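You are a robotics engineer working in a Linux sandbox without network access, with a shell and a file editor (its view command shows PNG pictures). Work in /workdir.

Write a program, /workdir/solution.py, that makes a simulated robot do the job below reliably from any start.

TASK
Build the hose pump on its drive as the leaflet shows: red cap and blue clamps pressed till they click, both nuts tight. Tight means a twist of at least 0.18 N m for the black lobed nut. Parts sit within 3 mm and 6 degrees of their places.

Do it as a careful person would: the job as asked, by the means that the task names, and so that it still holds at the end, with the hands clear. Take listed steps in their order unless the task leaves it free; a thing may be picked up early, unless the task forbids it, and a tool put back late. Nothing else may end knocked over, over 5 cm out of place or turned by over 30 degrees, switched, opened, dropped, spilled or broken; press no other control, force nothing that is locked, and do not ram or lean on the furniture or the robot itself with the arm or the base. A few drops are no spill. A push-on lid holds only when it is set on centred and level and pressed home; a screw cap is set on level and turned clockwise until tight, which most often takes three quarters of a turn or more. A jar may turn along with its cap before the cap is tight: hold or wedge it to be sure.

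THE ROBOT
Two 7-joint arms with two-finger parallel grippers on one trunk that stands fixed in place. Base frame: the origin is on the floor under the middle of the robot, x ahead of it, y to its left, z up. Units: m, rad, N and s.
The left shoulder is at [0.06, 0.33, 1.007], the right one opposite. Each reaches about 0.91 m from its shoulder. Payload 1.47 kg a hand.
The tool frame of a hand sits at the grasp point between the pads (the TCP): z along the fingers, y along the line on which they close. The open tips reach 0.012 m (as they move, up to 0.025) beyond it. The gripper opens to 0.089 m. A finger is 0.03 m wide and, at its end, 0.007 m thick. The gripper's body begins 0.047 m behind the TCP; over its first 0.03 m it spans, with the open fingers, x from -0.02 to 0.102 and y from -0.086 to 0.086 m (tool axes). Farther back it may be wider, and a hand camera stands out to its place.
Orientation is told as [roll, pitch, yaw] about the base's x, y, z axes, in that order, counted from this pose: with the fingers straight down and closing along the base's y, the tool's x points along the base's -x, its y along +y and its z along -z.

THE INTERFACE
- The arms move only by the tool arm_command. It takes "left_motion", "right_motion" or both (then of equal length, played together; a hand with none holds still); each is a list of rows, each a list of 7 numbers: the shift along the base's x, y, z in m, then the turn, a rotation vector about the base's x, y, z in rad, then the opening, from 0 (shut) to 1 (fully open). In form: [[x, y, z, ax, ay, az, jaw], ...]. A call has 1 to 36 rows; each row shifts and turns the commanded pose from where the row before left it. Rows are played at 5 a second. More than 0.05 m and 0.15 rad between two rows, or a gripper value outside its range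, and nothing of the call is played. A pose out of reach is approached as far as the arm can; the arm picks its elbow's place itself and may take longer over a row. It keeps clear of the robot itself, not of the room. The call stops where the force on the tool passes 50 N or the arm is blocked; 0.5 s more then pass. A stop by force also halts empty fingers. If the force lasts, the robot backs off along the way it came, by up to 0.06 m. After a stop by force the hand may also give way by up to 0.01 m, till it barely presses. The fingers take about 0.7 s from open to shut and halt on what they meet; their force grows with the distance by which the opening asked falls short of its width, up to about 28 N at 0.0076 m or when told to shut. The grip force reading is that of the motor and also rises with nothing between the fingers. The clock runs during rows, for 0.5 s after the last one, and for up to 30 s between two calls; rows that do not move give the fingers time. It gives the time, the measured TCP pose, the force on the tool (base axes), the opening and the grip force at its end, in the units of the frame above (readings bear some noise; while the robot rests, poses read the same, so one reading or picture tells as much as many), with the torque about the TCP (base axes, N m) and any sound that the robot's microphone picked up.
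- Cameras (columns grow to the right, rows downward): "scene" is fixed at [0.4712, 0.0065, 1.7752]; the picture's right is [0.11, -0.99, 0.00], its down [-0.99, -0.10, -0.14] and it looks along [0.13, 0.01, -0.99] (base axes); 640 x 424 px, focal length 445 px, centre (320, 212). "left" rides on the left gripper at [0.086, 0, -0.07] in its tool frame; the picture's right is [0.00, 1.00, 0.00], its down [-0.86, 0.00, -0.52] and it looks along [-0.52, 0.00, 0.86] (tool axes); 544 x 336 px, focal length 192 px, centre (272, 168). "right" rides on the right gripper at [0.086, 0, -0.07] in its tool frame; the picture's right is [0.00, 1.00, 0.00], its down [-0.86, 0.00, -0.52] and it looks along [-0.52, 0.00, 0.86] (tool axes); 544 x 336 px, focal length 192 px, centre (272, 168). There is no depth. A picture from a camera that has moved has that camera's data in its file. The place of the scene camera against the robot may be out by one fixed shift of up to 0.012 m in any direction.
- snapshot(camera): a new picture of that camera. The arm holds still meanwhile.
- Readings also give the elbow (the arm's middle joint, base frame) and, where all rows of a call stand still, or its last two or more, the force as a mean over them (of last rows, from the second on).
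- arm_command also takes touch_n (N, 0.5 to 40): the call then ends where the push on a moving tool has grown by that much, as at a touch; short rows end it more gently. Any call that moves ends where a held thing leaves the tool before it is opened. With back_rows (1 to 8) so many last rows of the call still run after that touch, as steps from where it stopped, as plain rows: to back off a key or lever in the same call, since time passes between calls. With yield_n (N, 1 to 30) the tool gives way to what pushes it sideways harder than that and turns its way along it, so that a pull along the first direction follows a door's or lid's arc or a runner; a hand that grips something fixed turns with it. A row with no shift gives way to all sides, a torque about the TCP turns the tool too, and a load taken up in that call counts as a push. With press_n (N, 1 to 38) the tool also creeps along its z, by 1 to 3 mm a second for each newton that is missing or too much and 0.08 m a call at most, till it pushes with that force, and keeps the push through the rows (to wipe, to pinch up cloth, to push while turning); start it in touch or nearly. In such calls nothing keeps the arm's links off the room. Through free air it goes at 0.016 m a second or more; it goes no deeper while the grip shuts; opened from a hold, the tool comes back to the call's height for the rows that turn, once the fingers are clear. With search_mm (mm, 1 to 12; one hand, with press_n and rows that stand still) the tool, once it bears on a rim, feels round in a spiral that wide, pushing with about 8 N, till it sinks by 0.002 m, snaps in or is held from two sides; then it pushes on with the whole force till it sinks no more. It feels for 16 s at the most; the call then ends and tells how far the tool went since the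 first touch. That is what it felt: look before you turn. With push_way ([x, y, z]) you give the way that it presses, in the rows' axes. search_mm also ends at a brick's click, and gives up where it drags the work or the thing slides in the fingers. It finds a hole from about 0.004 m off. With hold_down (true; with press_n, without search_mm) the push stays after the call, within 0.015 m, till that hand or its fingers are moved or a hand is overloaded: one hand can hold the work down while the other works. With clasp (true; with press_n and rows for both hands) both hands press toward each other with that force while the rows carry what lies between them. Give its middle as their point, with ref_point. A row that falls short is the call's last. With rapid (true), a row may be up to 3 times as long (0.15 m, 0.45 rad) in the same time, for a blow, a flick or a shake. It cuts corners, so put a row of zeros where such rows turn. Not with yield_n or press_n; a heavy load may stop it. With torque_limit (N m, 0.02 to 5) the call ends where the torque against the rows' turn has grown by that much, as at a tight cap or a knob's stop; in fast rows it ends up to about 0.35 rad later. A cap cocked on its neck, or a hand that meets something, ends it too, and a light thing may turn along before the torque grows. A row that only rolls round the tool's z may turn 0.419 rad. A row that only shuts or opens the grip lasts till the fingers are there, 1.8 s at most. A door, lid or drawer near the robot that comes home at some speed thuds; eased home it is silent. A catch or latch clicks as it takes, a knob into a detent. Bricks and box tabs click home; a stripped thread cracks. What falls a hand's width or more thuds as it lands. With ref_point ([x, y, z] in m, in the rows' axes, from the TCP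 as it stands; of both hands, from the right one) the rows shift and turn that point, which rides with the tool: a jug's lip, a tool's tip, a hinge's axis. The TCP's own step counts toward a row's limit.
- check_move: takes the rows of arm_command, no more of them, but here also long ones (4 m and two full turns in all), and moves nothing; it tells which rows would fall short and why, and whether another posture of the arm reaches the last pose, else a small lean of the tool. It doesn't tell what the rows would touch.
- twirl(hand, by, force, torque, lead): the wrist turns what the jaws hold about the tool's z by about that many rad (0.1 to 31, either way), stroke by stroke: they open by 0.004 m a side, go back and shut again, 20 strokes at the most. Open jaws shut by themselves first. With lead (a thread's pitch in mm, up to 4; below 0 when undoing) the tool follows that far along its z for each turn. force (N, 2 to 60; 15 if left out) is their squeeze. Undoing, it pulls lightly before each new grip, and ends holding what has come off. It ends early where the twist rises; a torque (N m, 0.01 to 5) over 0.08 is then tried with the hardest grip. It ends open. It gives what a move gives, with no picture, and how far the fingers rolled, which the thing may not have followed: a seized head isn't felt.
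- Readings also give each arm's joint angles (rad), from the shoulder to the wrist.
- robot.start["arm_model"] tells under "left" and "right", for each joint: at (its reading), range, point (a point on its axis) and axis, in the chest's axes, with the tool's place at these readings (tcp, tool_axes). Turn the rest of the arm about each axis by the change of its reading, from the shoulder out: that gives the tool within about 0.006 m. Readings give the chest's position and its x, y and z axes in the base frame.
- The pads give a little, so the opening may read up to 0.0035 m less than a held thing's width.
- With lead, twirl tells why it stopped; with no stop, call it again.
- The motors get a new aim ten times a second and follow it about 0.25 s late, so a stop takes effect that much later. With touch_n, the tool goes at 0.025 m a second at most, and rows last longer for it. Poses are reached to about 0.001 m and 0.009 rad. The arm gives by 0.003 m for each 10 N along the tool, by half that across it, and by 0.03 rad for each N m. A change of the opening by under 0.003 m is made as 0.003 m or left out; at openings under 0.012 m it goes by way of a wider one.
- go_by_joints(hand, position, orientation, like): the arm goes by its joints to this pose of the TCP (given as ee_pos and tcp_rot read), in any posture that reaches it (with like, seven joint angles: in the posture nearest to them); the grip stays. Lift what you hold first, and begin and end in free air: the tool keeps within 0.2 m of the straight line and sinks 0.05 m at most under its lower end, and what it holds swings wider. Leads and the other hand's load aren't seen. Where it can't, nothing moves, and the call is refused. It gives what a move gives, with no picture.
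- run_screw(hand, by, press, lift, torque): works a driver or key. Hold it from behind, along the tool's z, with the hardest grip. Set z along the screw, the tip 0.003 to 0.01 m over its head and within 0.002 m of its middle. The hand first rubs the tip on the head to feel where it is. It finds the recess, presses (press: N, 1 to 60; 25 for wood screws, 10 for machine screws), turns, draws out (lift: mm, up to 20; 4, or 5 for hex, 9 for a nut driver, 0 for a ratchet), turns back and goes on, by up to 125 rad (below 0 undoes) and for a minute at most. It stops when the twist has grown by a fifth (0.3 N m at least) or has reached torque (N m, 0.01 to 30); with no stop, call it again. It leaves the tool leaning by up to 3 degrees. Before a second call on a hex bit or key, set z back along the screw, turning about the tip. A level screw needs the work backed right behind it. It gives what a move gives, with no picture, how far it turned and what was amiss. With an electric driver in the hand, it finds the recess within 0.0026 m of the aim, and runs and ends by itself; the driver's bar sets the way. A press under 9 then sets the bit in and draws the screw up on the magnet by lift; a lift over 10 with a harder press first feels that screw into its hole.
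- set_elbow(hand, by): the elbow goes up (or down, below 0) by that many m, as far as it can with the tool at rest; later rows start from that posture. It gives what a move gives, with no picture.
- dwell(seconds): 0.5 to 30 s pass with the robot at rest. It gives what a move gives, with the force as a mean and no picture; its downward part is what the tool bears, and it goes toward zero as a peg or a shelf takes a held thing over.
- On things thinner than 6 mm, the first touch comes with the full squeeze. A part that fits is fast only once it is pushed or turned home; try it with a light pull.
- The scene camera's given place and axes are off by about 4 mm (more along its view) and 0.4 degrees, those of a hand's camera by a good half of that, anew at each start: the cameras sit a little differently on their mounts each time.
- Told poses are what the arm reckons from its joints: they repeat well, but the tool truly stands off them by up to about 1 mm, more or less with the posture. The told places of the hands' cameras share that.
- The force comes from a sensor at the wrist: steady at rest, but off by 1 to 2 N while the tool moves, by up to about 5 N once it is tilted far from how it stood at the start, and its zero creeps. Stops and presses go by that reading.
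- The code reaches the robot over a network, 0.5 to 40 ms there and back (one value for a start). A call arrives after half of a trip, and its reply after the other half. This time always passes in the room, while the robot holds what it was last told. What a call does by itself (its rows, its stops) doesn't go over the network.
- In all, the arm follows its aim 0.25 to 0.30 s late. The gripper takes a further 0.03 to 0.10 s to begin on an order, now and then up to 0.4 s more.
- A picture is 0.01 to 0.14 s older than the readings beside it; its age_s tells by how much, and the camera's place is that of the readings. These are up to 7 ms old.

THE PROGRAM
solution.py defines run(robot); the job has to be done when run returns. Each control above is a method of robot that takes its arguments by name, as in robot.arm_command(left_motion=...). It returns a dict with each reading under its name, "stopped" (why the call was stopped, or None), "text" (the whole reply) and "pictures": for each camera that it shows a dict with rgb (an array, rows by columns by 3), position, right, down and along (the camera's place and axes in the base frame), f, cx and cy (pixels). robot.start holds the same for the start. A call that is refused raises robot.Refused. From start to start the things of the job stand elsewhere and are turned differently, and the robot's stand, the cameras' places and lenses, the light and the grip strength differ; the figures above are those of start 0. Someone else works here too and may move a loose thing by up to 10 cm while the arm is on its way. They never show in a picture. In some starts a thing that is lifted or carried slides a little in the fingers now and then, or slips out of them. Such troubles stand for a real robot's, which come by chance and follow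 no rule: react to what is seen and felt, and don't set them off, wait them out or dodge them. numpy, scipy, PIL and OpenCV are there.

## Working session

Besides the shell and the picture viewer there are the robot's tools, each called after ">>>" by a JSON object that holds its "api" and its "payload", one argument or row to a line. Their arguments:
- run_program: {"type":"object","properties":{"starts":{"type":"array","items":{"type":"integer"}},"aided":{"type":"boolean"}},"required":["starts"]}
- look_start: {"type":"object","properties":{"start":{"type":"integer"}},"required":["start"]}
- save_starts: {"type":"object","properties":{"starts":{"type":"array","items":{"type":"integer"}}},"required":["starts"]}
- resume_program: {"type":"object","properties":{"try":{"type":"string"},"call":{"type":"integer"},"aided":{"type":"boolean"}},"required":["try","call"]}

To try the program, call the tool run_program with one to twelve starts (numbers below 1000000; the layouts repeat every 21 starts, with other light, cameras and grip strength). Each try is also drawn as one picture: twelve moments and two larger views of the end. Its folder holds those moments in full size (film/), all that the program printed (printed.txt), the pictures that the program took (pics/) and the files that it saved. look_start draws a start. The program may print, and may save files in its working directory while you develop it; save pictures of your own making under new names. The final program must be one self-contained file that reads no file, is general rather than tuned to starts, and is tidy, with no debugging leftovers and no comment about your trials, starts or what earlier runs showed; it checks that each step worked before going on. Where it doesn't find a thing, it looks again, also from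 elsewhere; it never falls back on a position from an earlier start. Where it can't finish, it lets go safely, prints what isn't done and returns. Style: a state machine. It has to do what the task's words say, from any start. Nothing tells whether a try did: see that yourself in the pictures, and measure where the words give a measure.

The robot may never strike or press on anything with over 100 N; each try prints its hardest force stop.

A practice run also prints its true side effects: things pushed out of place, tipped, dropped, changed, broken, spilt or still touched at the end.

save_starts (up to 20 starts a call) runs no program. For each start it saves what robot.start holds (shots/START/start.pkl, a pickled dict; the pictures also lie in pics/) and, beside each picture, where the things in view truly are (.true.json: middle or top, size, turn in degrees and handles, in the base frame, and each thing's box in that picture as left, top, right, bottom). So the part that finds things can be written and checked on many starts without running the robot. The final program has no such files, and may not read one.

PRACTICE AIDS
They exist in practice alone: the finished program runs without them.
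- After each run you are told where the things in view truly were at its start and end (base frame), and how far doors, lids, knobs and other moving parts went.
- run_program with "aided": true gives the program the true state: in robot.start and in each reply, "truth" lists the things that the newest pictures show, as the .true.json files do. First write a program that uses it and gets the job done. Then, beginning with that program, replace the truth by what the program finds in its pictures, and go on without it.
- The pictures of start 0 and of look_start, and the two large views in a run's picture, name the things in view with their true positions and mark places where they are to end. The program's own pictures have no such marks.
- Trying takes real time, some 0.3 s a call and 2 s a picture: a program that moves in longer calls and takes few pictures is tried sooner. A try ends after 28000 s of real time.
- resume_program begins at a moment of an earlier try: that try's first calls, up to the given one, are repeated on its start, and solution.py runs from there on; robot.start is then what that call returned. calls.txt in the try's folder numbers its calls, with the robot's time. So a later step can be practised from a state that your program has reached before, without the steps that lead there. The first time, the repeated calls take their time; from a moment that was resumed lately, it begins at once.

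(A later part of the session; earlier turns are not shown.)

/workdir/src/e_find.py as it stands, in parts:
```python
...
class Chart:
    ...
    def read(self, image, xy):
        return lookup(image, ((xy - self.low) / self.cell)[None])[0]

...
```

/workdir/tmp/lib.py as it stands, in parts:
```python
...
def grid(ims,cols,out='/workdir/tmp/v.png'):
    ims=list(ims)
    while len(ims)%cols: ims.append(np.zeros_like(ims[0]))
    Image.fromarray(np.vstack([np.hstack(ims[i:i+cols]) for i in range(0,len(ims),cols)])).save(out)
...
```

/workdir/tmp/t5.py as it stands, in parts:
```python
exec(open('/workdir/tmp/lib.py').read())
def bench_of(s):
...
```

```bash
cd /workdir; cat src/e_find.py; cat src/d_fit.py; cat tmp/lib.py
```

```text
# ---------------------------------------------------------------- finding things on the bench

SEEN = 0.38
WORK_LOW, WORK_HIGH = np.array([0.3, -0.6]), np.array([1.0, 0.8])


class Chart:
    """A square grid over a part of the bench; columns run along x and rows along y."""

    def __init__(self, low, high, cell):
        self.low, self.cell = np.array(low), cell
        self.xy = np.stack(np.meshgrid(*(np.arange(a, b, cell) for a, b in zip(low, high))), -1)

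    def read(self, image, xy):
        return lookup(image, ((xy - self.low) / self.cell)[None])[0]

    def edge_field(self, view, z):
        """Where the grid at this height lies in the view, and the doubled direction of the edges there."""
        uv = view.project(at_height(self.xy, z))
        image = cv2.GaussianBlur(lookup(view.rgb.astype(np.float32), uv), (0, 0), 0.8)
        gx, gy = cv2.Scharr(image, -1, 1, 0) / 32, cv2.Scharr(image, -1, 0, 1) / 32
        scale = view.inside(uv) / ((gx * gx + gy * gy).sum(2) + (3 * view.grain) ** 2)
        return uv, np.float32((gx * gx - gy * gy).sum(2) * scale), np.float32((2 * gx * gy).sum(2) * scale)

    def mean_over(self, image, xy, weights):
        """For each cell, the weighted mean of the image over these offsets from it."""
        cells = np.round(xy / self.cell).astype(int)
        half = np.abs(cells).max()
        kernel = np.zeros((2 * half + 1,) * 2, np.float32)
        np.add.at(kernel, (cells[:, 1] + half, cells[:, 0] + half), weights / len(cells))
        return cv2.filter2D(image, -1, kernel, borderType=cv2.BORDER_CONSTANT)


def peaks(view, chart, kind, height, outline, ways, inner, yaws, count):
    """Level poses at which an outline shows at this height, with the kind's colour inside; the likeliest first."""
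    uv, straight, slanted = chart.edge_field(view, BENCH_Z + height)
    colour = np.float32(view.likeness(kind, uv) * view.inside(uv))
    best, best_yaw = np.zeros_like(colour), np.zeros_like(colour)
    for yaw in yaws:
        spin = turn(UP * yaw)[:2, :2].T
        doubled = 2 * (np.arctan2(ways[:, 1], ways[:, 0]) + yaw + QUARTER)
        edges = (chart.mean_over(straight, outline @ spin, np.cos(doubled))
                 + chart.mean_over(slanted, outline @ spin, np.sin(doubled)))
        score = edges * chart.mean_over(colour, inner @ spin, 1.0)
        best_yaw[score > best] = yaw
        best = np.maximum(best, score)
    for _ in range(count):
        peak = np.unravel_index(best.argmax(), best.shape)
        if best[peak] < 0.12:
            return
        yield Pose.level(*chart.xy[peak], BENCH_Z, best_yaw[peak])
        cv2.circle(best, peak[::-1], round(min(1.2 * length(outline).max(), 30 * MM) / chart.cell), 0, -1)


def best_fit(views, kind, guesses, hiders=lambda pose: (), spreads=(2, 1.5, 1)):
    """The thing on the bench, from whichever guess leads to the best agreement of its edges."""
    free = slack(5, 5, 0, 0, 0, 10)
    tries = [fit(views, kind.prisms, guess, free, hiders(guess), spreads) for guess in guesses]
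    best = max(tries, key=lambda tried: tried[1])[0]
    return Thing(kind, *fit(views, kind.prisms, best, free, hiders(best), (1.5, 1, 1)))


def evidence(views, thing, others):
    """How much speaks for a thing's pose: edges that show count for it, edges that do not count against it."""
    found = (Edges(view, *thing.solid, others) for view in views)
    return sum((edges.match(thing.pose, 1)[3] - SEEN * edges.weights).sum() for edges in found if len(edges.points))


def lines_across(view, kind, span, near, far, count):
    """Straight edges of this length that run across the robot's front with the kind's colour behind them."""
    line = np.stack([np.zeros(100), np.linspace(-span / 2, span / 2, 100)], 1)
    return peaks(view, Chart((near, -0.5), (far, 0.8), 3 * MM), kind, 0.0, line, np.tile(Y[:2], (100, 1)),
                 line + (0.012, 0), np.arange(-30 * DEG, 30 * DEG, 0.008 / span), count)


def find_front(view):
    """A pose on the bench's front edge, with its x pointing into the bench."""
    return next(lines_across(view, BENCH, 0.9, 0.25, 0.7, 1), None)


def find_leaflet(view):
    """The leaflet, by its foot line and then by its whole outline."""
    guesses = [line @ Pose(t=Y * aside * MM) @ Y_UP
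               for line in lines_across(view, LEAFLET, 0.42, 0.65, 1.15, 50) for aside in range(-24, 25, 8)]
    return best_fit([view], LEAFLET, guesses) if guesses else None


def rated(view, thing, others):
    """The thing, with its score lowered where its colour, or the bench round it, is not seen."""
    colour, share = view.colour(thing, others)
    round_it = at_height(thing.middle[:2] + circle(thing.kind.radius + 7 * MM), BENCH_Z)
    round_it = round_it[view.shows(round_it, [thing.solid, *others])]
    setting = view.likeness(BENCH, view.project(round_it)[None]).mean() if len(round_it) else 0
    thing.score *= colour * min(1, 3 * share) * min(1, 1.3 * setting)
    return thing


def guesses_at(kind, spot):
    """The poses that a thing found at this spot may have."""
    yaws = [0, HALF] if kind.period == FULL else np.arange(0, kind.period + 1e-6, 10 * DEG)
    return [spot.turned(UP * yaw) for yaw in yaws]


def lies_at(kind, xy):
    """The poses in which a thing may have come to rest at this spot after a fall."""
    return [kind.resting(turn(UP * yaw) @ lie, xy) for lie in (np.eye(3), *kind.falls)
            for yaw in np.arange(0, FULL if abs(lie[2, 2]) < 0.9 else kind.period + 1e-6, 20 * DEG)]


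def find_things(view, kind, low, high, known, riders=(), upset=False):
    """The things of one kind that the view shows between two corners of the bench, the surest first.

    riders: solids that stand on such a thing, in its own frame.
    upset: whether such a thing may have fallen over.
    """
    def hiders(pose):
        return [thing.solid for thing in known] + [(prisms, pose @ place) for prisms, place in riders]

    face = kind.prisms[0]
    loops = [loop for prism in kind.prisms if abs(prism.z1 - face.z1) < 10 * MM for loop in prism.loops]
    outlines = [along_outline(loop, 2 * MM) for loop in loops if np.ptp(loop, axis=0).max() > 10 * MM]
    outline, ways = (np.vstack(column) for column in zip(*outlines))
    chart = Chart(low, high, 3 * MM if kind.large else 2 * MM)
    steps = math.ceil(FULL * length(outline).max() / (2.5 * chart.cell)) if kind.period == FULL else 1
    spots = peaks(view, chart, kind, face.z1, outline, ways, face.marrow[:, :2],
                  np.arange(steps) * FULL / steps, 3 * kind.count + 3)
    things = [best_fit([view], kind, guesses_at(kind, spot) + (lies_at(kind, spot.t[:2]) if upset else []), hiders)
              for spot in spots]
    things = [rated(view, thing, hiders(thing.pose)) for thing in things]
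    found = []
    for thing in sorted(things, key=lambda thing: -thing.score):
        behind = thing.face + 0.1 * unit(thing.face - view.pose.t)
        taken = [other.solid for other in (*known, *found) if other.kind is kind]
        overlap = hidden(at_height(thing.face[:, :2], BENCH_Z), thing.middle + UP, [other.solid for other in known])
        distinct = view.shows(behind, taken).sum() > 0.7 * view.shows(behind).sum() and overlap.mean() < 0.3
        if thing.score > SEEN and distinct:
            found.append(thing)
    return found


# ---------------------------------------------------------------- fitting shapes to pictures

def lookup(image, uv):
    """Bilinear reading of an image at (rows, columns, 2) places."""
    return cv2.remap(image, uv.astype(np.float32), None, cv2.INTER_LINEAR, borderMode=cv2.BORDER_REPLICATE)


def hidden(points, eye, solids):
    """Which points lie behind one of the solids."""
    behind = np.zeros(len(points), bool)
    for prisms, pose in solids:
        back = pose.inverse()
        for prism in prisms:
            behind |= prism.blocks(back(points), back(eye))
    return behind


class View:
    """A picture, the place of its camera, and the solids that ride along and hide things in it."""

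    def __init__(self, picture, told, mount=Pose(), screens=()):
        self.picture, self.rgb = picture, np.asarray(picture["rgb"])
        self.f = picture["f"]
        self.centre = np.array([picture["cx"], picture["cy"]]) - 0.5
        self.told, self.mount, self.screens = told, mount, list(screens)

    @property
    def pose(self):
        return self.told @ self.mount

    @cached_property
    def slopes(self):
        image = cv2.GaussianBlur(self.rgb.astype(np.float32), (0, 0), 0.6)
        return cv2.Scharr(image, -1, 1, 0) / 32, cv2.Scharr(image, -1, 0, 1) / 32

    @cached_property
    def grain(self):
        return max(0.8, float(np.median(length(self.slopes[0]))))

    @cached_property
    def tints(self):
        """Lightness, red over green, and green over blue of each pixel, against the bench."""
        patch = at_height(Chart((0.55, -0.4), (0.8, 0.6), 0.01).xy.reshape(-1, 2), BENCH_Z)
        uv = self.project(patch[self.shows(patch)])
        bench = np.median(lookup(self.rgb, uv[None])[0] if len(uv) > 30 else self.rgb.reshape(-1, 3), 0)
        ratios = np.log((cv2.GaussianBlur(self.rgb.astype(np.float32), (0, 0), 0.6) + 8) / (bench + 8))
        return (ratios @ np.array([[1 / 3, 1 / 3, 1 / 3], [1, -1, 0], [0, 1, -1]]).T).astype(np.float32)

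    def likeness(self, kind, uv):
        """From 0 to 1, how much these places have the kind's colour."""
        tints, (low, high) = lookup(self.tints, uv), kind.tint
        beyond = np.maximum(np.maximum(low - tints, tints - high), 0) / np.float32([0.08, 0.03, 0.03])
        return np.exp(-0.5 * (beyond ** 2).sum(-1))

    def project(self, points):
        local = self.pose.inverse()(points)
        return self.centre + self.f * local[..., :2] / np.maximum(local[..., 2:], 1e-3)

    def pixel(self, point):
        """The size of a pixel at this point of the room."""
        return max(self.pose.inverse()(point)[2], 0.04) / self.f

    def inside(self, uv, margin=3):
        height, width = self.rgb.shape[:2]
        return (uv > margin).all(-1) & (uv < (width - 1 - margin, height - 1 - margin)).all(-1)

    def shows(self, points, solids=()):
        """Which points lie in the picture and behind none of the solids."""
        return self.inside(self.project(points)) & ~hidden(points, self.pose.t, [*solids, *self.screens])

    def colour(self, thing, others=()):
        """How much of the thing's colour is seen where it should be, and what share of it is in view."""
        points = thing.face
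        shown = self.shows(points, others)
        if not shown.any():
            return 0.0, 0.0
        return float(self.likeness(thing.kind, self.project(points[shown])[None]).mean()), float(shown.mean())

    def contrast(self, uv, normals, offsets):
        """The picture's slope across and along an edge, at these offsets from it in pixels."""
        spots = uv[:, None] + normals[:, None] * offsets[:, None]
        tangents = outward(normals)[:, None]
        slope_u, slope_v = (sum(lookup(s, spots + k * tangents) for k in (-1, 0, 1)) / 3 for s in self.slopes)
        return (length(slope_u * normals[:, None, :1] + slope_v * normals[:, None, 1:]),
                length(slope_u * tangents[..., :1] + slope_v * tangents[..., 1:]))


class Edges:
    """The edges of a solid that a view should show, as points in the solid's own frame."""

    def __init__(self, view, prisms, pose, others=()):
        self.view = view
        eye = pose.inverse()(view.pose.t)
        found = [edge for prism in prisms for edge in prism.edges(eye, view.pixel(pose((prism.low + prism.high) / 2)))]
        points, ways, weights = (np.concatenate(column) for column in zip(*found))
        shown = view.shows(pose(points), [(prisms, pose), *others])
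        self.points, self.ways, self.weights = points[shown], ways[shown], weights[shown]

    def match(self, pose, spread):
        """The points in the room, their normals in the picture, the offsets to its edges, and their worth."""
        view, world = self.view, pose(self.points)
        uv = view.project(world)
        normals = outward(unit(view.project(pose(self.points + 0.5 * MM * self.ways)) - uv))
        offsets = np.arange(-math.ceil(4 * spread) - 1, math.ceil(4 * spread) + 2) * 0.5
        across, along = view.contrast(uv, normals, offsets)
        before, here, after = across[:, :-2], across[:, 1:-1], across[:, 2:]
        clear = np.maximum(here - along[:, 1:-1] - view.grain, 0)
        worth = clear / (clear + 4 * view.grain) * (here >= before) * (here > after)
        best = np.argmax(worth * np.exp(-0.5 * (offsets[1:-1] / spread) ** 2), 1)
        before, here, after, worth = (a[np.arange(len(best)), best] for a in (before, here, after, worth))
        vertex = 0.25 * (before - after) / np.minimum(before - 2 * here + after, -1e-6)
        offset = offsets[1:-1][best] + np.clip(vertex, -0.25, 0.25)
        return world, normals, offset, self.weights * worth * np.exp(-0.5 * (offset / spread) ** 2)

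    def equations(self, pose, spread):
        """How each offset changes with a shift and turn of the solid and of the camera; offsets; worth."""
        world, normals, offset, worth = self.match(pose, spread)
        camera = self.view.pose
        local = camera.inverse()(world)
        rate = at_height(normals, -(normals * local[:, :2]).sum(1) / local[:, 2]) * self.view.f / local[:, 2:]
        pull = rate @ camera.R.T
        return np.hstack([pull, np.cross(world - pose.t, pull), -rate, -np.cross(local, rate)]), offset, worth


def slack(x, y, z, roll, pitch, yaw):
    """How far a guess may be out, from mm and degrees."""
    return np.array([x * MM, y * MM, z * MM, roll * DEG, pitch * DEG, yaw * DEG]) + 1e-7


FIXED = slack(0, 0, 0, 0, 0, 0)


def fit(views, prisms, guess, free, others=(), spreads=(3, 2, 1.5, 1, 1), axes=np.eye(3), mount_free=FIXED):
    """The pose near the guess at which the solid's edges agree best with the views, and the share that agree.

    With mount_free, the views' common camera mount is corrected along with it.
    """
    frame = np.eye(12)
    frame[:3, :3] = frame[3:6, 3:6] = axes
    stiffness = np.diag(np.concatenate([free, mount_free]) ** -2)
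    pose, mount, moved, support = guess, views[0].mount, np.zeros(12), 0.0
    for index, spread in enumerate(spreads):
        if index % 3 == 0:
            edges = [found for found in (Edges(view, prisms, pose, others) for view in views) if len(found.points)]
            if not edges:
                break
        rates, offsets, worth = (np.concatenate(column) for column in zip(*(e.equations(pose, spread) for e in edges)))
        support = worth.sum() / (sum(found.weights.sum() for found in edges) + 2)
        rates, worth = rates @ frame, worth * 2 / spread ** 2
        step = np.linalg.solve(rates.T @ (rates * worth[:, None]) + stiffness,
                               rates.T @ (worth * offsets) - stiffness @ moved)
        moved += step
        pose = guess.shifted(axes @ moved[:3]).turned(axes @ moved[3:6])
        if mount_free is not FIXED:
            for view in views:
                view.mount = mount @ Pose(turn(moved[9:]), moved[6:9])
    return pose, support


def best_of(views, prisms, guesses, free, others=()):
    """The fit that agrees best, from several guesses."""
    return max((fit(views, prisms, guess, free, others, (5, 4, 3, 2, 1.5, 1, 1)) for guess in guesses),
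               key=lambda tried: tried[1])


import pickle, sys, json, glob, time
from PIL import Image
for _f in sorted(glob.glob('/workdir/src/[a-z]_*.py')): exec(compile(open(_f).read(),_f,'exec'))
np.set_printoptions(precision=4,suppress=True,linewidth=160)
def grid(ims,cols,out='/workdir/tmp/v.png'):
    ims=list(ims)
    while len(ims)%cols: ims.append(np.zeros_like(ims[0]))
    Image.fromarray(np.vstack([np.hstack(ims[i:i+cols]) for i in range(0,len(ims),cols)])).save(out)
def told_of(p): return Pose(Rotation.from_matrix(np.array([p["right"], p["down"], p["along"]], float).T).as_matrix(), p["position"])
def overlay(view,items,size=500,pad=1.25,text=None,others=(),focus=None):
    uvs=[]
    for shape,pose in items:
        e=Edges(view,shape,pose,[it for it in items if it[1] is not pose]+list(others)); uvs.append(view.project(pose(e.points)))
    a=np.vstack(uvs if focus is None else [uvs[k] for k in focus])
    if len(a)==0: a=np.array([[0,0],[544,336.]])
    c=(a.min(0)+a.max(0))/2; h=(a.max(0)-a.min(0)).max()/2*pad+2; s=size/(2*h)
    M=np.array([[s,0,size/2-s*c[0]],[0,s,size/2-s*c[1]]])
    im=cv2.warpAffine(view.rgb,M,(size,size),flags=cv2.INTER_CUBIC)
    for k,uv in enumerate(uvs):
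        for p in uv: cv2.circle(im,tuple(np.round(((p-c)*s+size/2)*16).astype(int)),12,[(0,255,0),(255,0,255),(0,255,255)][k%3],-1,cv2.LINE_AA,4)
    if text: cv2.putText(im,text,(4,14),0,0.5,(255,255,0),1)
    return im
KIND={'pump drive':DRIVE,'cream pump track':TRACK,'black pump rotor':ROTOR,'orange roller':ROLLER,'silver rotor plate':PLATE,'clear pump cover':COVER,'red rotor cap':CAP,'blue tube clamp':CLAMP,'black lobed nut':NUT}
OFF={DRIVE:4,TRACK:-7.3,COVER:-7.5}
def true_things(T):
    out=[]
    for t in T:
        if t['name'] not in KIND: continue
        k=KIND[t['name']]
        out.append(Thing(k,Pose.level(*t['centre'][:2],.74,t['yaw']*DEG+(HALF if k is CLAMP else 0))@Pose(t=(0,OFF.get(k,0)*MM,0))))
        out[-1].raw=t
    return out
def shot(s,cam='scene'):
    st=pickle.load(open(f'/workdir/shots/{s}/start.pkl','rb')); p=st['pictures'][cam]
    T={}
    for c in ['scene','left','right']:
        for t in json.load(open(f'/workdir/shots/{s}/pics/000_{c}.true.json'))['things']: T[(t['name'],tuple(t['centre']))]=t
    return st,View(p,told_of(p)),true_things(T.values())
```

```bash
cd /workdir; cut -c1-60 runs/035_start233/calls.txt | sed -n '170,236p' | paste - - - ; ls runs/035_start233/pics | grep png | sed -n '50,104p' | tr '\n' ' '; cat runs/035_start233/pics/330_left.json; cat src/c_models.py
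```

```text
170 304.0 s arm_command	171 307.2 s arm_command	172 307.2 s snapshot
173 309.2 s arm_command	174 309.2 s snapshot	175 311.4 s arm_command
176 314.1 s arm_command	177 315.2 s arm_command	178 315.2 s snapshot
179 321.7 s arm_command	180 321.7 s snapshot	181 323.7 s arm_command
182 323.7 s snapshot	183 324.9 s arm_command	184 324.9 s snapshot
185 326.2 s arm_command	186 326.2 s snapshot	187 327.6 s arm_command
188 331.3 s arm_command	189 332.4 s arm_command	190 335.1 s arm_command
191 336.3 s arm_command	192 338.5 s arm_command	193 340.6 s arm_command
194 342.8 s arm_command	195 347.1 s arm_command	196 351.8 s arm_command
197 359.4 s arm_command	198 361.0 s set_elbow	199 362.7 s arm_command
200 365.4 s arm_command	201 365.4 s snapshot	202 367.4 s arm_command
203 367.4 s snapshot	204 369.3 s arm_command	205 369.3 s snapshot
206 370.6 s arm_command	207 373.1 s arm_command	208 374.4 s arm_command
209 374.4 s snapshot	210 379.5 s arm_command	211 379.5 s snapshot
212 380.7 s arm_command	213 384.7 s arm_command	214 385.8 s arm_command
215 387.6 s arm_command	216 396.0 s arm_command	217 397.6 s arm_command
218 400.2 s go_by_joints	219 405.3 s arm_command	220 405.3 s snapshot
221 407.2 s arm_command	222 407.2 s snapshot	223 413.2 s arm_command
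224 416.2 s go_by_joints	225 422.9 s arm_command	226 424.6 s set_elbow
227 426.3 s arm_command	228 428.3 s arm_command	229 428.3 s snapshot
230 430.2 s arm_command	231 430.2 s snapshot	232 438.1 s arm_command
233 439.0 s arm_command	234 442.1 s go_by_joints	235 442.1 s snapshot
236 450.4 s arm_command		
154_left.png 156_left.png 161_left.png 163_left.png 165_left.png 167_left.png 169_left.png 174_left.png 178_left.png 180_left.png 184_left.png 186_left.png 188_left.png 191_left.png 193_left.png 199_left.png 203_left.png 205_left.png 209_left.png 212_left.png 214_left.png 216_left.png 218_left.png 235_right.png 237_right.png 239_right.png 243_right.png 246_right.png 256_left.png 258_left.png 266_right.png 268_right.png 272_scene.png 274_left.png 276_left.png 278_left.png 280_left.png 283_left.png 290_right.png 292_right.png 297_scene.png 299_left.png 301_left.png 303_left.png 305_left.png 307_left.png 315_right.png 317_right.png 322_scene.png 324_left.png 326_left.png 328_left.png 330_left.png 332_left.png 340_right.png {"position": [0.6226, 0.1036, 1.0309], "right": [0.8662, -0.4997, -0.0053], "down": [-0.426, -0.7438, 0.5151], "along": [-0.2613, -0.4439, -0.8571], "f": 192.5, "cx": 272.0, "cy": 168.0, "age_s": 0.023}# ---------------------------------------------------------------- the things of the job (sizes in mm)

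class Pinch:
    """Two opposite faces of a part: their distance, the line across them and the point between them."""

    def __init__(self, width, axis, centre, flat=True):
        self.width, self.axis, self.centre, self.flat = width * MM, np.array(axis), np.array(centre) * MM, flat


def all_round(width, step, first=0, z=0):
    return [Pinch(width, heading(angle * DEG), (0, 0, z), flat=False) for angle in np.arange(first, 180, step)]


class Kind:
    """A sort of thing.

    prisms: its solid, the main face first.
    tint: its range of each of a view's tints.
    period: the turn about its z after which it looks the same, 0 if it is round.
    pinches, tips: where it can be gripped, and how high over its underside the fingertips then stay.
    up: which of its axes points up once it is built in.
    falls: the turns from its first pose into the others in which it can come to rest.
    """

    def __init__(self, name, count, prisms, tint, period, pinches=(), tips=0, up=UP, falls=()):
        self.name, self.count, self.prisms, self.period = name, count, prisms, period
        self.tint = np.array(tint, np.float32).T
        self.pinches, self.tips, self.up, self.falls = pinches, tips * MM, up, falls

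    @cached_property
    def hull(self):
        return np.vstack([prism.hull for prism in self.prisms])

    @cached_property
    def middle(self):
        return (self.hull.min(0) + self.hull.max(0)) / 2

    @cached_property
    def radius(self):
        return length((self.hull - self.middle)[:, :2]).max()

    @property
    def large(self):
        return self.radius > 30 * MM

    def resting(self, R, xy):
        """The pose in which it rests on the bench turned by R, with its middle over xy."""
        return Pose(R, at_height(xy - (R @ self.middle)[:2], BENCH_Z - (self.hull @ R[2]).min()))


ANY = (-9, 9)
BLACK = [(-9, -0.38), (-0.03, 0.06), (-0.09, 0.04)]
ON_SIDE, ON_EDGE, OVERTURNED = turn(X * QUARTER), turn(Y * QUARTER), turn(X * HALF)
DECK = 58
STUDS = [(63.3, 0), (-63.3, 0)]
SOCKETS = [(30.1, -56.2), (-30.1, -56.2)]
PINS = arc(0, 0, 29.1, 45, 315, 4)

DRIVE = Kind("drive", 1,
             [Prism(box(159.4, 131.4, 0, -4), DECK - 5, DECK), Prism(box(154, 126, 0, -4), 0, DECK - 5, foot=False),
              Prism(circle(11.1), DECK, DECK + 1.5, foot=False), Prism(box(7.8, 7.8), DECK + 1.5, 83.8, foot=False),
              Prism(circle(3.4), 83.8, 112.5, foot=False)]
             + [Prism(circle(2.8, *xy), DECK, 109.5, foot=False) for xy in STUDS]
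             + [Prism(box(32.8, 20.7, *xy), DECK, DECK + 8.4, [box(25.2, 13.1, *xy)]) for xy in SOCKETS],
             [(-0.2, 9), (-0.03, 0.04), (-0.09, 0.02)], FULL, all_round(8, 90), tips=DECK + 6)
ROTOR = Kind("rotor", 1,
             [Prism(circle(36.1), 0, 5), Prism(circle(8.8), 5, 26.2, [box(8.6, 8.6)])]
             + [Prism(circle(2.6, *xy), 5, 33.2, foot=False) for xy in PINS],
             BLACK, QUARTER, all_round(18, 90) + all_round(63.4, 90, first=45), tips=9)
ROLLER = Kind("roller", 4, [Prism(circle(9.75), 0, 19.3, [circle(3.3)])],
              [ANY, (0.18, 0.7), (0.16, 9)], 0, all_round(19.7, 15, z=10), tips=5, falls=[ON_SIDE])
ROLLERS_ON_ROTOR = [Prism(circle(9.75, *xy), 5, 24.3, [circle(3.3, *xy)]) for xy in PINS]
PLATE = Kind("plate", 1,
             [Prism(circle(35.8), 0, 4, [circle(3.6, *xy) for xy in PINS]), Prism(circle(11), 4, 16, [circle(3.7)])],
             [(-0.28, 9), (-0.03, 0.05), (-0.08, 0.035)], QUARTER, all_round(22, 45), tips=6.5)
CAP = Kind("cap", 1, [Prism(circle(8.3), 0, 13), Prism(circle(3.8), 0, 0.1)],
           [ANY, (0.25, 9), (-0.05, 0.11)], 0, all_round(16.6, 15, z=7), tips=2.5, falls=[ON_SIDE, OVERTURNED])
CLAMP = Kind("clamp", 2,
             [Prism(mirrored([(11.9, -16.3), (11.9, 16.3), (6, 16.3), (3.7, 11.3), (4.3, 5.2), (3.1, 2.3), (1, 1.3)]),
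                    0.2, 11.8)],
             [ANY, (-9, -0.1), (-9, -0.25)], FULL,
             [Pinch(24, X, (0, 0, 6)), Pinch(33, Y, (0, 0, 6)), Pinch(12, UP, (0, 0, 6))], tips=14, up=Y,
             falls=[ON_SIDE, ON_SIDE.T, ON_EDGE])
TRACK = Kind("track", 1,
             [Prism(np.vstack([mirrored(np.vstack([[(43.3, -40), (55.2, -40)], arc(63.4, 0, 10.7, -140, 140, 28),
                                                   arc(0, 0, 55.1, 8, 88, 22)])), arc(0, 0, 43.3, 180, 0, 46)]),
                    0, 35.4, [circle(3.6, *xy) for xy in STUDS])],
             [(0, 9), (0, 0.1), (0.035, 0.16)], FULL,
             [Pinch(12, X, (49.2, -31.5, 0)), Pinch(12, X, (-49.2, -31.5, 0))]
             + [Pinch(14, heading(angle * DEG), 48 * heading(angle * DEG)) for angle in (40, 65, 90, 115, 140)],
             tips=20)
COVER = Kind("cover", 1,
             [Prism(mirrored(np.vstack([[(55.4, -39.7)], arc(63.3, 0, 11, -26, 45, 7), arc(0, 0, 55.1, 45, 88, 12)])),
                    0, 5, [circle(3.5, *xy) for xy in STUDS]),
              Prism(circle(17), 5, 28), Prism(box(70.4, 11.6, 0, -30.8), 5, 5.1)],
             [(-0.7, -0.12), (-0.18, -0.055), (-0.14, -0.01)], FULL, all_round(34.5, 15), tips=9)
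NUT = Kind("nut", 2,
           [Prism(arc(0, 0, 11.8 + 0.8 * np.cos(np.arange(72) * 30 * DEG), 0, 355, 72), 5.5, 16.3, [circle(2.6)]),
            Prism(circle(7), 0, 5.5)],
           BLACK, 60 * DEG, all_round(26, 15, z=11), tips=4, falls=[ON_SIDE, OVERTURNED, turn(X * 47 * DEG)])
LEAFLET = Kind("leaflet", 1, [Prism([(0, 0), (200, 0), (138, 283)], -210, 210)],
               [(-0.15, 9), (0, 0.25), (-0.05, 0.15)], FULL, up=Y)
BENCH = Kind("bench", 1, [], [(-0.6, 0.35), (-0.06, 0.06), (-0.06, 0.06)], 0)
PARTS = (COVER, TRACK, ROTOR, PLATE, CLAMP, ROLLER, CAP, NUT)
Y_UP = Pose(ON_SIDE)


class Thing:
    """One thing of some kind at a pose, and how well it was seen."""

    def __init__(self, kind, pose, score=1.0):
        self.kind, self.pose, self.score = kind, pose, score

    @property
    def middle(self):
        return self.pose(self.kind.middle)

    @property
    def hull(self):
        return self.pose(self.kind.hull)

    @property
    def face(self):
        """Points under its main face, or halfway through it where that does not lie on top."""
        prism = self.kind.prisms[0]
        return self.pose(prism.marrow - UP * (self.pose.lean > 0.5) * (prism.z1 - prism.z0) / 2)

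    @property
    def solid(self):
        return self.kind.prisms, self.pose

    @property
    def up(self):
        return self.pose.R @ self.kind.up

    @property
    def lean(self):
        return math.acos(np.clip(self.up[2], -1, 1))

    @property
    def upright(self):
        return self.lean < 25 * DEG
```

```bash
cd /workdir; cat > tmp/q.py <<'E'
exec(open('/workdir/tmp/lib.py').read())
d='runs/035_start233/pics/'
ims=[]
for n in ['237_right','243_right','246_right','256_left','258_left','266_right','268_right','385_left','388_left']:
    im=np.array(Image.open(d+n+'.png').convert('RGB')); cv2.putText(im,n,(4,14),0,0.5,(255,255,0),1); ims.append(im)
grid(ims,3)
E
python tmp/q.py
```

```text
(no output)
```

View /workdir/tmp/v.png

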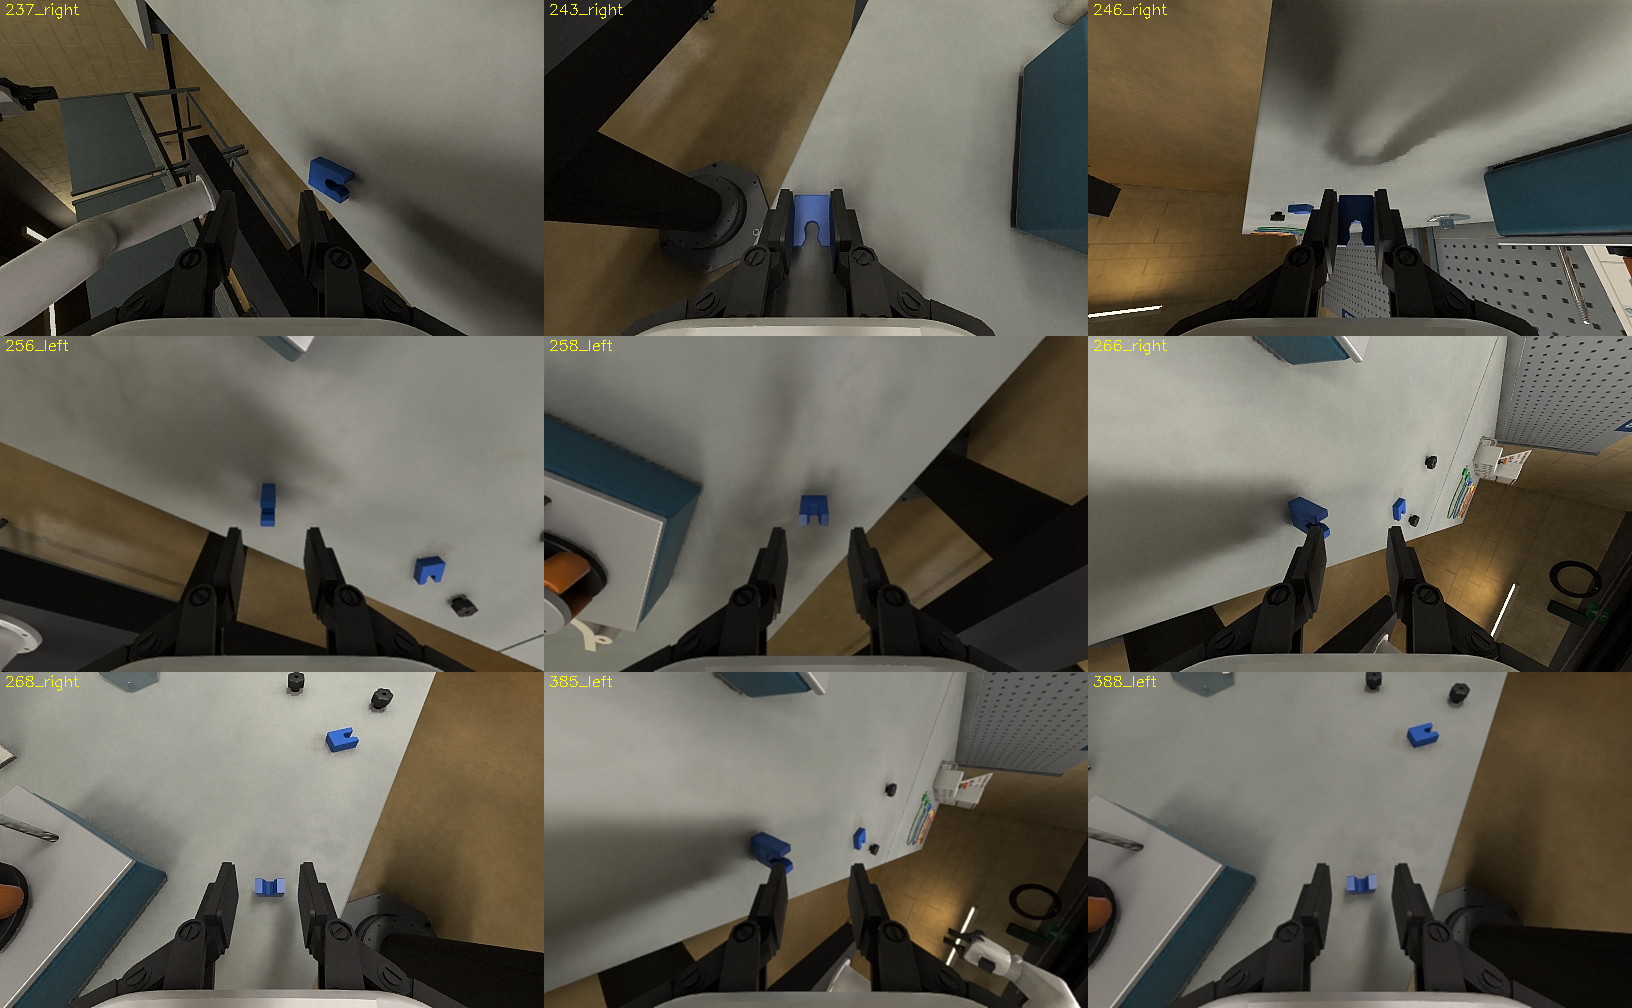

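```bash
cd /workdir; cat src/f_arm.py; cat tmp/x1.py; cat tmp/build.py
```

```text
# ---------------------------------------------------------------- the arms

class Setback(Exception):
    """Something did not go as planned."""


JAW = 0.089
TRAVEL_Z = 0.885
CARRY_HEIGHT, CARRY_ROOM, CARRY_STEP = 0.02, 0.012, 0.02
UPPER_ARM, FOREARM, WRIST_OFFSET, HAND_LENGTH = 0.2977, 0.3512, 0.076, 0.2468
FOREARM_RADIUS = 0.11
GENTLE = 4 * MM
PRESSES = [10, 18, 25, 31, 36, 38, 38]
MAX_STRETCH = 0.641
MAX_TWIST = 2.7
PARK_AZIMUTH = 70 * DEG
PARK_JOINTS = [-PARK_AZIMUTH, -0.26, 0, 2.19, 0, 1.21, 0]
HAND_CAMERA = Pose(Rotation.from_matrix(np.array([[0, 1, 0], [-0.856, 0, -0.517], [-0.517, 0, 0.856]]).T).as_matrix(),
                   (0.086, 0, -0.07))


def tip_reach(opening):
    """How far the fingertips stand out beyond the TCP; they swing on links."""
    return (math.sqrt(55 ** 2 - (opening / MM / 2 - 9) ** 2) - 30) * MM


@lru_cache(maxsize=None)
def hand_blocks(opening_mm):
    """The hand as blocks (x, y and z ranges in the tool frame): fingers, linkage, palm, body, plug, camera."""
    gap, tip = opening_mm / 2, tip_reach(opening_mm * MM) / MM
    one_side = [((-15.5, 15.5), (gap, gap + 7), (tip - 42, tip)),
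                ((-9, 9), (gap + 7, gap + 13), (tip - 42, tip - 14)),
                ((-19, 19), (gap, gap + 19), (-47, tip - 40)),
                ((-12, 12), (gap + 19, 0.8 * gap + 54), (-77, tip - 52))]
    blocks = [block for x, y, z in one_side for block in ((x, y, z), (x, (-y[1], -y[0]), z))]
    return np.array(blocks + [((-22, 22), (-53, 53), (-77, -45)), ((-38, 38), (-58, 58), (-290, -77)),
                              ((-64, -38), (-20, 20), (-130, -88)), ((22, 103), (-22, 22), (-105, -47))])


@lru_cache(maxsize=None)
def hand_screens(opening_mm):
    """The parts of the hand that its own camera sees."""
    return [Prism(box(x[1] - x[0] + 2, y[1] - y[0] + 2, x.mean(), y.mean()), z[0], z[1])
            for x, y, z in hand_blocks(opening_mm)[:-3]]


def tool_pose(position, facing, tilt=0.0):
    """The fingers down with the camera toward a bearing, then tilted so that the camera rises."""
    x = math.cos(tilt) * heading(facing) + math.sin(tilt) * UP
    y = heading(facing - QUARTER)
    return Pose(np.array([x, y, np.cross(x, y)]).T, position)


def facing_of(tool):
    return bearing(tool.R[:, 1]) + QUARTER


def spun(tool, angle):
    return tool.turned(tool.R[:, 2] * angle)


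def eased(count):
    """Shares of a move done after each row; the fastest row covers no more than one part in count."""
    speeds = np.array([0.3, 0.7, *[1.0] * max(count - 2, 0), 0.7, 0.3] if count > 1 else [0.6, 0.4])
    return np.cumsum(speeds) / speeds.sum()


class Arm:
    def __init__(self, robot, name):
        self.robot, self.name = robot, name
        self.side = 1 if name == "left" else -1
        self.shoulder = np.add(robot.start["chest position"], robot.start["arm_model"][name]["point"][0])
        self.mount, self.calibrated = Pose(), False
        self.opening, self.load, self.parked = JAW, None, False
        self.clicked = self.popped = False
        self.note(robot.start)

    # what the arm can reach

    def azimuth(self, tool):
        return bearing(tool.t - self.shoulder)

    def twist(self, tool):
        return wrap(facing_of(tool) - self.azimuth(tool))

    def posture(self, tool):
        """With the elbow up: the distance from shoulder to wrist, the wrist's bend and roll, wrist and elbow."""
        axis = tool.R[:, 2]
        flange, elbow = tool.t - HAND_LENGTH * axis, self.shoulder
        for _ in range(2):
            side = unit(elbow - flange - axis * (axis @ (elbow - flange)))
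            wrist = flange + WRIST_OFFSET * side
            span = length(wrist - self.shoulder)
            way = (wrist - self.shoulder) / span
            along = min((span ** 2 + UPPER_ARM ** 2 - FOREARM ** 2) / (2 * span), UPPER_ARM)
            elbow = self.shoulder + along * way + math.sqrt(UPPER_ARM ** 2 - along ** 2) * unit(UP - way * way[2])
        bend = math.atan2((elbow - wrist) @ side, (wrist - elbow) @ axis)
        return span, bend, math.atan2(side @ tool.R[:, 1], -side @ tool.R[:, 0]), wrist, elbow

    def reaches(self, tool, strain=0):
        """Whether the arm gets there; with a strain of 1 it may use up the margin that plans leave."""
        span, bend, roll, _, _ = self.posture(tool)
        return (span < MAX_STRETCH + strain * 4 * MM and bend > 0.45 - strain * 0.05
                and max(abs(roll), abs(self.twist(tool))) < MAX_TWIST + strain * 0.08)

    def pulled_in(self, tool):
        for _ in range(4):
            tool = tool.shifted(-heading(self.azimuth(tool)) * max(0, self.posture(tool)[0] - MAX_STRETCH + 2 * MM))
        return tool

    def room(self, tool, opening, points):
        """The least distance from hand and forearm to these points."""
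        if not len(points):
            return math.inf
        blocks = hand_blocks(round(opening / MM)) * MM
        local = tool.inverse()(points)
        local = local[(np.abs(local[:, :2]) < 0.13).all(1), None]
        gaps = length(np.maximum(np.maximum(blocks[:, :, 0] - local, local - blocks[:, :, 1]), 0))
        _, _, _, wrist, elbow = self.posture(tool)
        forearm = [point for point in np.linspace(wrist, elbow, 6) if point[2] < 0.99]
        return min([gaps.min(initial=0.03)] + [length(points - point).min() - FOREARM_RADIUS for point in forearm])

    @staticmethod
    def spare_height(tool, opening):
        """How much lower the hand could be without coming too near the bench; the fingertips may come nearest."""
        blocks = hand_blocks(round(opening / MM)) * MM
        lowest = tool.t[2] + (blocks * tool.R[2, :, None]).min(2).sum(1) - BENCH_Z
        return min(lowest[:2].min() - 0.5 * MM, lowest[2:].min() - 6 * MM)

    def height_over(self, tool, points):
        """The TCP's height at which the hand and its load, turned as in this pose, pass over the points."""
        load = self.load.held(self.load.kind.hull)
        blocks = np.vstack([hand_blocks(round(self.width / MM)) * MM, [np.stack([load.min(0), load.max(0)], 1)]])
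        local, up = tool.inverse()(points)[:, None], np.where(np.abs(tool.R[2]) < 1e-9, 1e-9, tool.R[2])
        a, b = (local - blocks[:, :, 0] + CARRY_ROOM) / up, (local - blocks[:, :, 1] - CARRY_ROOM) / up
        enter, leave = np.minimum(a, b).max(2), np.maximum(a, b).min(2)
        return tool.t[2] + leave[enter < leave].max(initial=BENCH_Z + CARRY_HEIGHT - tool(load)[:, 2].min())

    # moving

    def note(self, reply):
        """Keeps the readings of a reply."""
        def read(name):
            return reply[f"{self.name}_{name}"]
        self.pose = Pose(Rotation.from_euler("xyz", read("tcp_rot")).as_matrix() @ np.diag([-1, 1, -1]), read("ee_pos"))
        self.width, self.joints, self.elbow = read("width"), np.array(read("joint angles")), read("elbow")
        self.clicked |= any(sound in str(reply.get("heard")) for sound in ("snap", "click"))
        self.popped |= "pop" in str(reply.get("heard"))
        return reply

    def play(self, rows, **options):
        """Plays rows of shift and turn. Tells whether a stop that was asked for ended them."""
        self.parked = False
        rows = [[*map(float, row), float(self.opening / JAW)] for row in rows]
        for first in range(0, len(rows), 36):
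            reply = self.note(self.robot.arm_command(**{f"{self.name}_motion": rows[first:first + 36]}, **options))
            if self.load and self.width < self.load.width - 5 * MM:
                self.load = None
                raise Setback("the part slipped out of the fingers")
            if reply["stopped"] and options:
                return True
            if reply["stopped"] or "out of reach" in reply["text"]:
                raise Setback(f"the {self.name} arm was stopped: {reply['stopped'] or 'out of reach'}")
        return False

    def between(self, start, goal, step):
        """Poses along a straight line, turning the way that keeps the wrist within its range."""
        swing = self.twist(goal) + self.azimuth(goal) - self.twist(start) - self.azimuth(start)
        rest = start.turn_to(goal.turned(-UP * swing))
        count = math.ceil(max(length(goal.t - start.t) / step, (abs(swing) + length(rest)) / 0.14))
        return [start.turned(rest * share).turned(UP * swing * share).shifted((goal.t - start.t) * share)
                for share in eased(count)]

    def follow(self, poses):
        self.play([np.append(b.t - a.t, a.turn_to(b)) for a, b in zip(poses, poses[1:])] + [np.zeros(6)])

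    def move(self, *goals, step=0.045):
        poses = [self.pose]
        for goal in goals:
            if goal is goals[-1] or length(goal.t - poses[-1].t) > 5 * MM or length(poses[-1].turn_to(goal)) > 0.05:
                poses += self.between(poses[-1], goal, step)
        self.follow(poses)

    def spin(self, angle):
        """Rolls about the tool's own axis."""
        shares = np.diff(eased(math.ceil(abs(angle) / 0.4)), prepend=0)
        self.play([np.append(np.zeros(3), self.pose.R[:, 2] * angle * share) for share in shares] + [np.zeros(6)])

    def lower(self, legs, touch):
        """Goes straight down in legs of (distance, step). Tells whether a touch ended it."""
        rows = []
        for distance, step in legs:
            count = math.ceil(distance / step)
            rows += [np.append(-UP * distance / count, np.zeros(3)) for _ in range(count)]
        return bool(rows) and self.play(rows, touch_n=touch)

    def feel_in(self):
        """Lets a part that bears on a rim feel round for its way in."""
        self.play([np.zeros(6)] * 5, press_n=12, search_mm=3)

    def held_fast(self):
        """Whether the load stays down under a light pull."""
        before = self.pose.t[2]
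        return self.play([np.append(UP * MM, np.zeros(3))] * 6, touch_n=4) and self.pose.t[2] < before + 3 * MM

    def press_home(self, part, R):
        """Presses on a part with the shut fingertips, harder and harder. Tells whether it clicked."""
        over = Pose(R, at_height(part.middle[:2], part.hull[:, 2].max() + 0.036))
        height = max(self.pose.t[2], over.t[2])
        self.move(*(Pose(pose.R, at_height(pose.t[:2], height)) for pose in (self.pose, over)), over, step=GENTLE)
        self.set_jaws(0)
        self.clicked = False
        for force in PRESSES if self.lower([(0.016, 1.5 * MM)], touch=3) else ():
            if not self.clicked:
                self.play([np.zeros(6)] * 8, press_n=force, yield_n=4)
        return self.clicked

    def raise_elbow(self):
        """With the hand tilted, a low elbow would bring the forearm down on things."""
        short = self.posture(self.pose)[-1][2] - self.elbow[2]
        if short > 0.015 and self.pose.lean < HALF - 25 * DEG:
            self.note(self.robot.set_elbow(hand=self.name, by=float(short)))

    def overhead(self, tool):
        """The same pose at a height where the hand and its load pass over everything."""
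        lowest = tool.t[2] - 0.03
        if self.load:
            lowest = min(lowest, self.load.in_hand(tool).hull[:, 2].min())
        return self.pulled_in(tool.shifted(UP * max(0, TRAVEL_Z - lowest)))

    def travel(self, goal):
        """Up, across with the fingers down, and down to the goal."""
        def ways_up(tool):
            raised = self.overhead(tool)
            return [raised, self.overhead(tool_pose(raised.t, facing_of(tool)))]
        way = [*ways_up(self.pose), *ways_up(goal)[::-1]]
        if goal.lean < HALF - 25 * DEG:
            self.move(*way)
            self.raise_elbow()
            way = []
        self.move(*way, goal)

    def carry(self, goal, points):
        """Takes the load to the goal no higher than what stands between asks for, so that it cannot fall far."""
        line = [self.pose] + self.between(self.pose, goal, CARRY_STEP)
        needs, rows = np.array([self.height_over(pose, points) for pose in line]), np.arange(len(line))
        needs[[0, -1]] = np.maximum(needs[[0, -1]], (self.pose.t[2], goal.t[2]))
        heights = (needs - CARRY_STEP * np.maximum(np.abs(rows[:, None] - rows) - 1, 0)).max(1)
        line = [Pose(pose.R, at_height(pose.t[:2], z)) for pose, z in zip(line, heights)]
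        if all(self.reaches(pose, strain=1) for pose in line):
            self.follow([self.pose, *self.between(self.pose, line[0], CARRY_STEP), *line[1:],
                         *self.between(line[-1], goal, CARRY_STEP)])
        else:
            self.travel(goal)

    def twirl(self, by, torque):
        """Screws on what is between the fingers, or undoes it. Tells how far they rolled, and why they stopped."""
        reply = self.note(self.robot.twirl(hand=self.name, by=float(np.clip(by, -31, 31)), force=15, torque=torque,
                                           lead=math.copysign(1.0, by)))
        self.opening = self.width
        return abs(reply["fingers rolled"]), reply["stopped"]

    def set_jaws(self, opening):
        self.opening = min(opening, JAW)
        self.play([np.zeros(6)] * 2)

    def release(self, extra):
        self.load = None
        self.set_jaws(self.width + extra)

    def take_again(self, grip):
        self.load = grip
        self.set_jaws(0)

    def park(self):
        """Goes to the robot's side, out of the cameras' way, and takes the posture with the elbow up."""
        if self.parked:
            return
        azimuth = self.side * PARK_AZIMUTH
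        goal = tool_pose(self.shoulder + 0.4 * heading(azimuth), azimuth)
        if self.pose.t[2] < 0.99:
            self.travel(goal)
        if np.abs(self.joints - PARK_JOINTS).max() > 0.35:
            self.note(self.robot.go_by_joints(hand=self.name, position=goal.t.tolist(),
                                              orientation=[0, 0, wrap(azimuth + HALF)], like=PARK_JOINTS))
        self.parked = True

    def look(self):
        picture = self.robot.snapshot(camera=self.name)["pictures"][self.name]
        screens = [(hand_screens(round(self.width / MM)), self.pose)]
        if self.load:
            screens.append(self.load.in_hand(self.pose).solid)
        return View(picture, self.pose @ HAND_CAMERA, self.mount, screens)

    def own_view(self, view):
        """The same picture in the tool's frame, to see what the fingers hold."""
        return View(view.picture, HAND_CAMERA, self.mount, [(view.screens[0][0], Pose())])


TK={'pump drive':DRIVE,'cream pump track':TRACK,'black pump rotor':ROTOR,'orange roller':ROLLER,'silver rotor plate':PLATE,'clear pump cover':COVER,'red rotor cap':CAP,'blue tube clamp':CLAMP,'black lobed nut':NUT}
def true_of(rob,thing):
    c=[t for t in (rob.truth or []) if TK.get(t['name']) is thing.kind]
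    h=thing.hull; m=(h.min(0)+h.max(0))/2
    if not c: return None,None
    t=min(c,key=lambda t:length(np.array(t['centre'])-m)); return np.array(t['centre'])-m,t
def tstr(rob,thing,R=np.eye(3)):
    d,t=true_of(rob,thing)
    return '' if d is None else f"TRUE{np.round(d@R*1000,1)} tilt {t['tilt']}"
_ld=Job.locate_drive
def ld(self,views):
    b=self.bench; p=b.drive.pose; _ld(self,views); d=b.drive
    if length(p.t-d.pose.t)>1*MM or d.score<0.6: print('      drive',show(d.pose),f'{d.score:.2f} moved',delta(p,d.pose),tstr(self.robot,d))
Job.locate_drive=ld
_rf=Job.refine
def rf(self,arm,views,thing):
    c=arm.calibrated; p=thing.pose; r=_rf(self,arm,views,thing)
    if thing.kind is not DRIVE: print('      refine',show(thing.pose),f'{thing.score:.2f}',tstr(self.robot,thing))
    if arm.calibrated and not c: print('      mount',delta(Pose(),arm.mount))
    return r
Job.refine=rf
_ch=Job.check_hold
def ch(self,view):
    g=self.plan.grip; h=g.held; c=g.kind.middle
    before=tstr(self.robot,g.in_hand(g.arm.pose),g.arm.pose.R)
    _ch(self,view); m=length(g.held(g.kind.hull)-h(g.kind.hull)).max()
    print('      hold','SLID' if m>2*MM else '',(g.held(c)-h(c))*1000,h.turn_to(g.held)/DEG,before)
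Job.check_hold=ch
_ss=Job.seen_seated; _bo=best_of
def best_of(*a):
    global LAST
    LAST=_bo(*a); return LAST
def ss(self):
    r=_ss(self); pose,support=LAST
    print('      seated',r,delta(self.seat,pose),f'{support:.2f} height {self.height()*1000:.1f}',tstr(self.robot,Thing(self.step.kind,self.seat)))
    return r
Job.seen_seated=ss
_tr=Arm.travel
def tr(self,goal):
    if self.load: print('      HIGH PATH')
    return _tr(self,goal)
Arm.travel=tr
_pl=Arm.play
def pl(self,rows,**o):
    r=_pl(self,rows,**o); j=self.robot.job
    if o and j.dev_state=='insert': print('      off seat',delta(j.plan.grip.tool_at(j.seat),self.pose))
    return r
Arm.play=pl
_ob=Bench.observe
def ob(self,view,low,high,doubted=()):
    was={t:t.pose for t in self.loose}; _ob(self,view,low,high,doubted)
    out=[f'lost {t.kind.name}{show(p)}' for t,p in was.items() if t not in self.loose]+[f'new {t.kind.name}{show(t.pose)}{t.score:.2f}' for t in self.loose if t not in was and was]+[f'moved {t.kind.name}{delta(was[t],t.pose)}' for t in self.loose if t in was and length(was[t].t-t.pose.t)>8*MM]
    if out or self.missing(*PARTS): print('      observe',*out,'missing',[k.name for k in PARTS if self.missing(k)])
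Bench.observe=ob
_rc=Job.recover
def rc(self):
    r=_rc(self)
    for t in self.robot.truth or []:
        if t['name'] in TK and t['tilt'] not in (0,90): print('      truth',t['name'],t['centre'],t['tilt'])
    return r
rc.__name__='recover'; Job.recover=rc
_nh=Job.note_hold
def nh(self):
    g=self.plan.grip; h=g.held; c=g.kind.middle; _nh(self); a=g.arm
    print('      noted',(g.seen(c)-h(c))*1000,h.turn_to(g.seen)/DEG,f'elbow short {(a.posture(a.pose)[-1][2]-a.elbow[2])*1000:.0f}',a.joints if g.tilt>0.4 else '')
Job.note_hold=nh
_ld2=Job.locate_drive
def ld2(self,views):
    _ld2(self,views); b=self.bench
    if self.step and self.step.on_rotor and len(views)==4: print('      rotor',delta(b.square_rotor(),b.built[STEPS[0]]))
Job.locate_drive=ld2
_hf=Arm.held_fast
def hf(self):
    j=self.robot.job; h=j.height(); r=_hf(self); print(f'      caught {r} height {h*1000:.1f} -> {j.height()*1000:.1f}'); return r
Arm.held_fast=hf
_sj=Arm.set_jaws
def sj(self,opening):
    _sj(self,opening); j=self.robot.job
    if j.dev_state=='grasp' and opening==0 and abs(self.width-j.plan.grip.width)>3*MM:
        self.robot.snapshot(camera='scene'); print(f'      MISSED width {self.width*1000:.1f}',tstr(self.robot,j.plan.thing))
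Arm.set_jaws=sj
import sys, glob, pickle, base64, zlib, re, argparse
ap=argparse.ArgumentParser(); ap.add_argument('--final',action='store_true'); ap.add_argument('--resume',nargs=2); ap.add_argument('--stop',default='False'); ap.add_argument('--verbose',action='store_true'); ap.add_argument('--extra'); ap.add_argument('--out',default='/workdir/solution.py')
a=ap.parse_args()
src=''.join(open(f).read() for f in sorted(glob.glob('/workdir/src/[a-z]_*.py')))
if not a.final:
    job=src[src.index('class Job'):]
    names=set(re.findall(r'self\.(\w+)\b(?!\()',job))&set(re.findall(r'    def (\w+)\(self\)',job))-{'step','seat'}
    head=f"\nSTATE_NAMES={sorted(names)}\nVERBOSE={a.verbose}\nSTOP=lambda job,name: {a.stop}\n"
    if a.resume:
        rs=(a.resume[0]+':*').split(':'); d=glob.glob(f'/workdir/runs/{int(rs[0]):03d}_start{rs[1]}')[0]; n,name,b=pickle.load(open(d+'/check.pkl','rb'))[int(a.resume[1])]
        head+=f"RESUME_CALL={n}\nRESUME_STATE={name!r}\nRESUME={base64.b64encode(zlib.compress(b))!r}\n"; print('try',d.split('/')[-1],'call',n,name)
    else: head+="RESUME_CALL=0\nRESUME=None\n"
    src+=head+open('/workdir/tmp/dev_tail.py').read().replace('\nEXTRA\n','\n'+(open(a.extra).read() if a.extra else '')+'\n')
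compile(src,'solution.py','exec'); open(a.out,'w').write(src); print(len(src.split('\n')),'lines')
```

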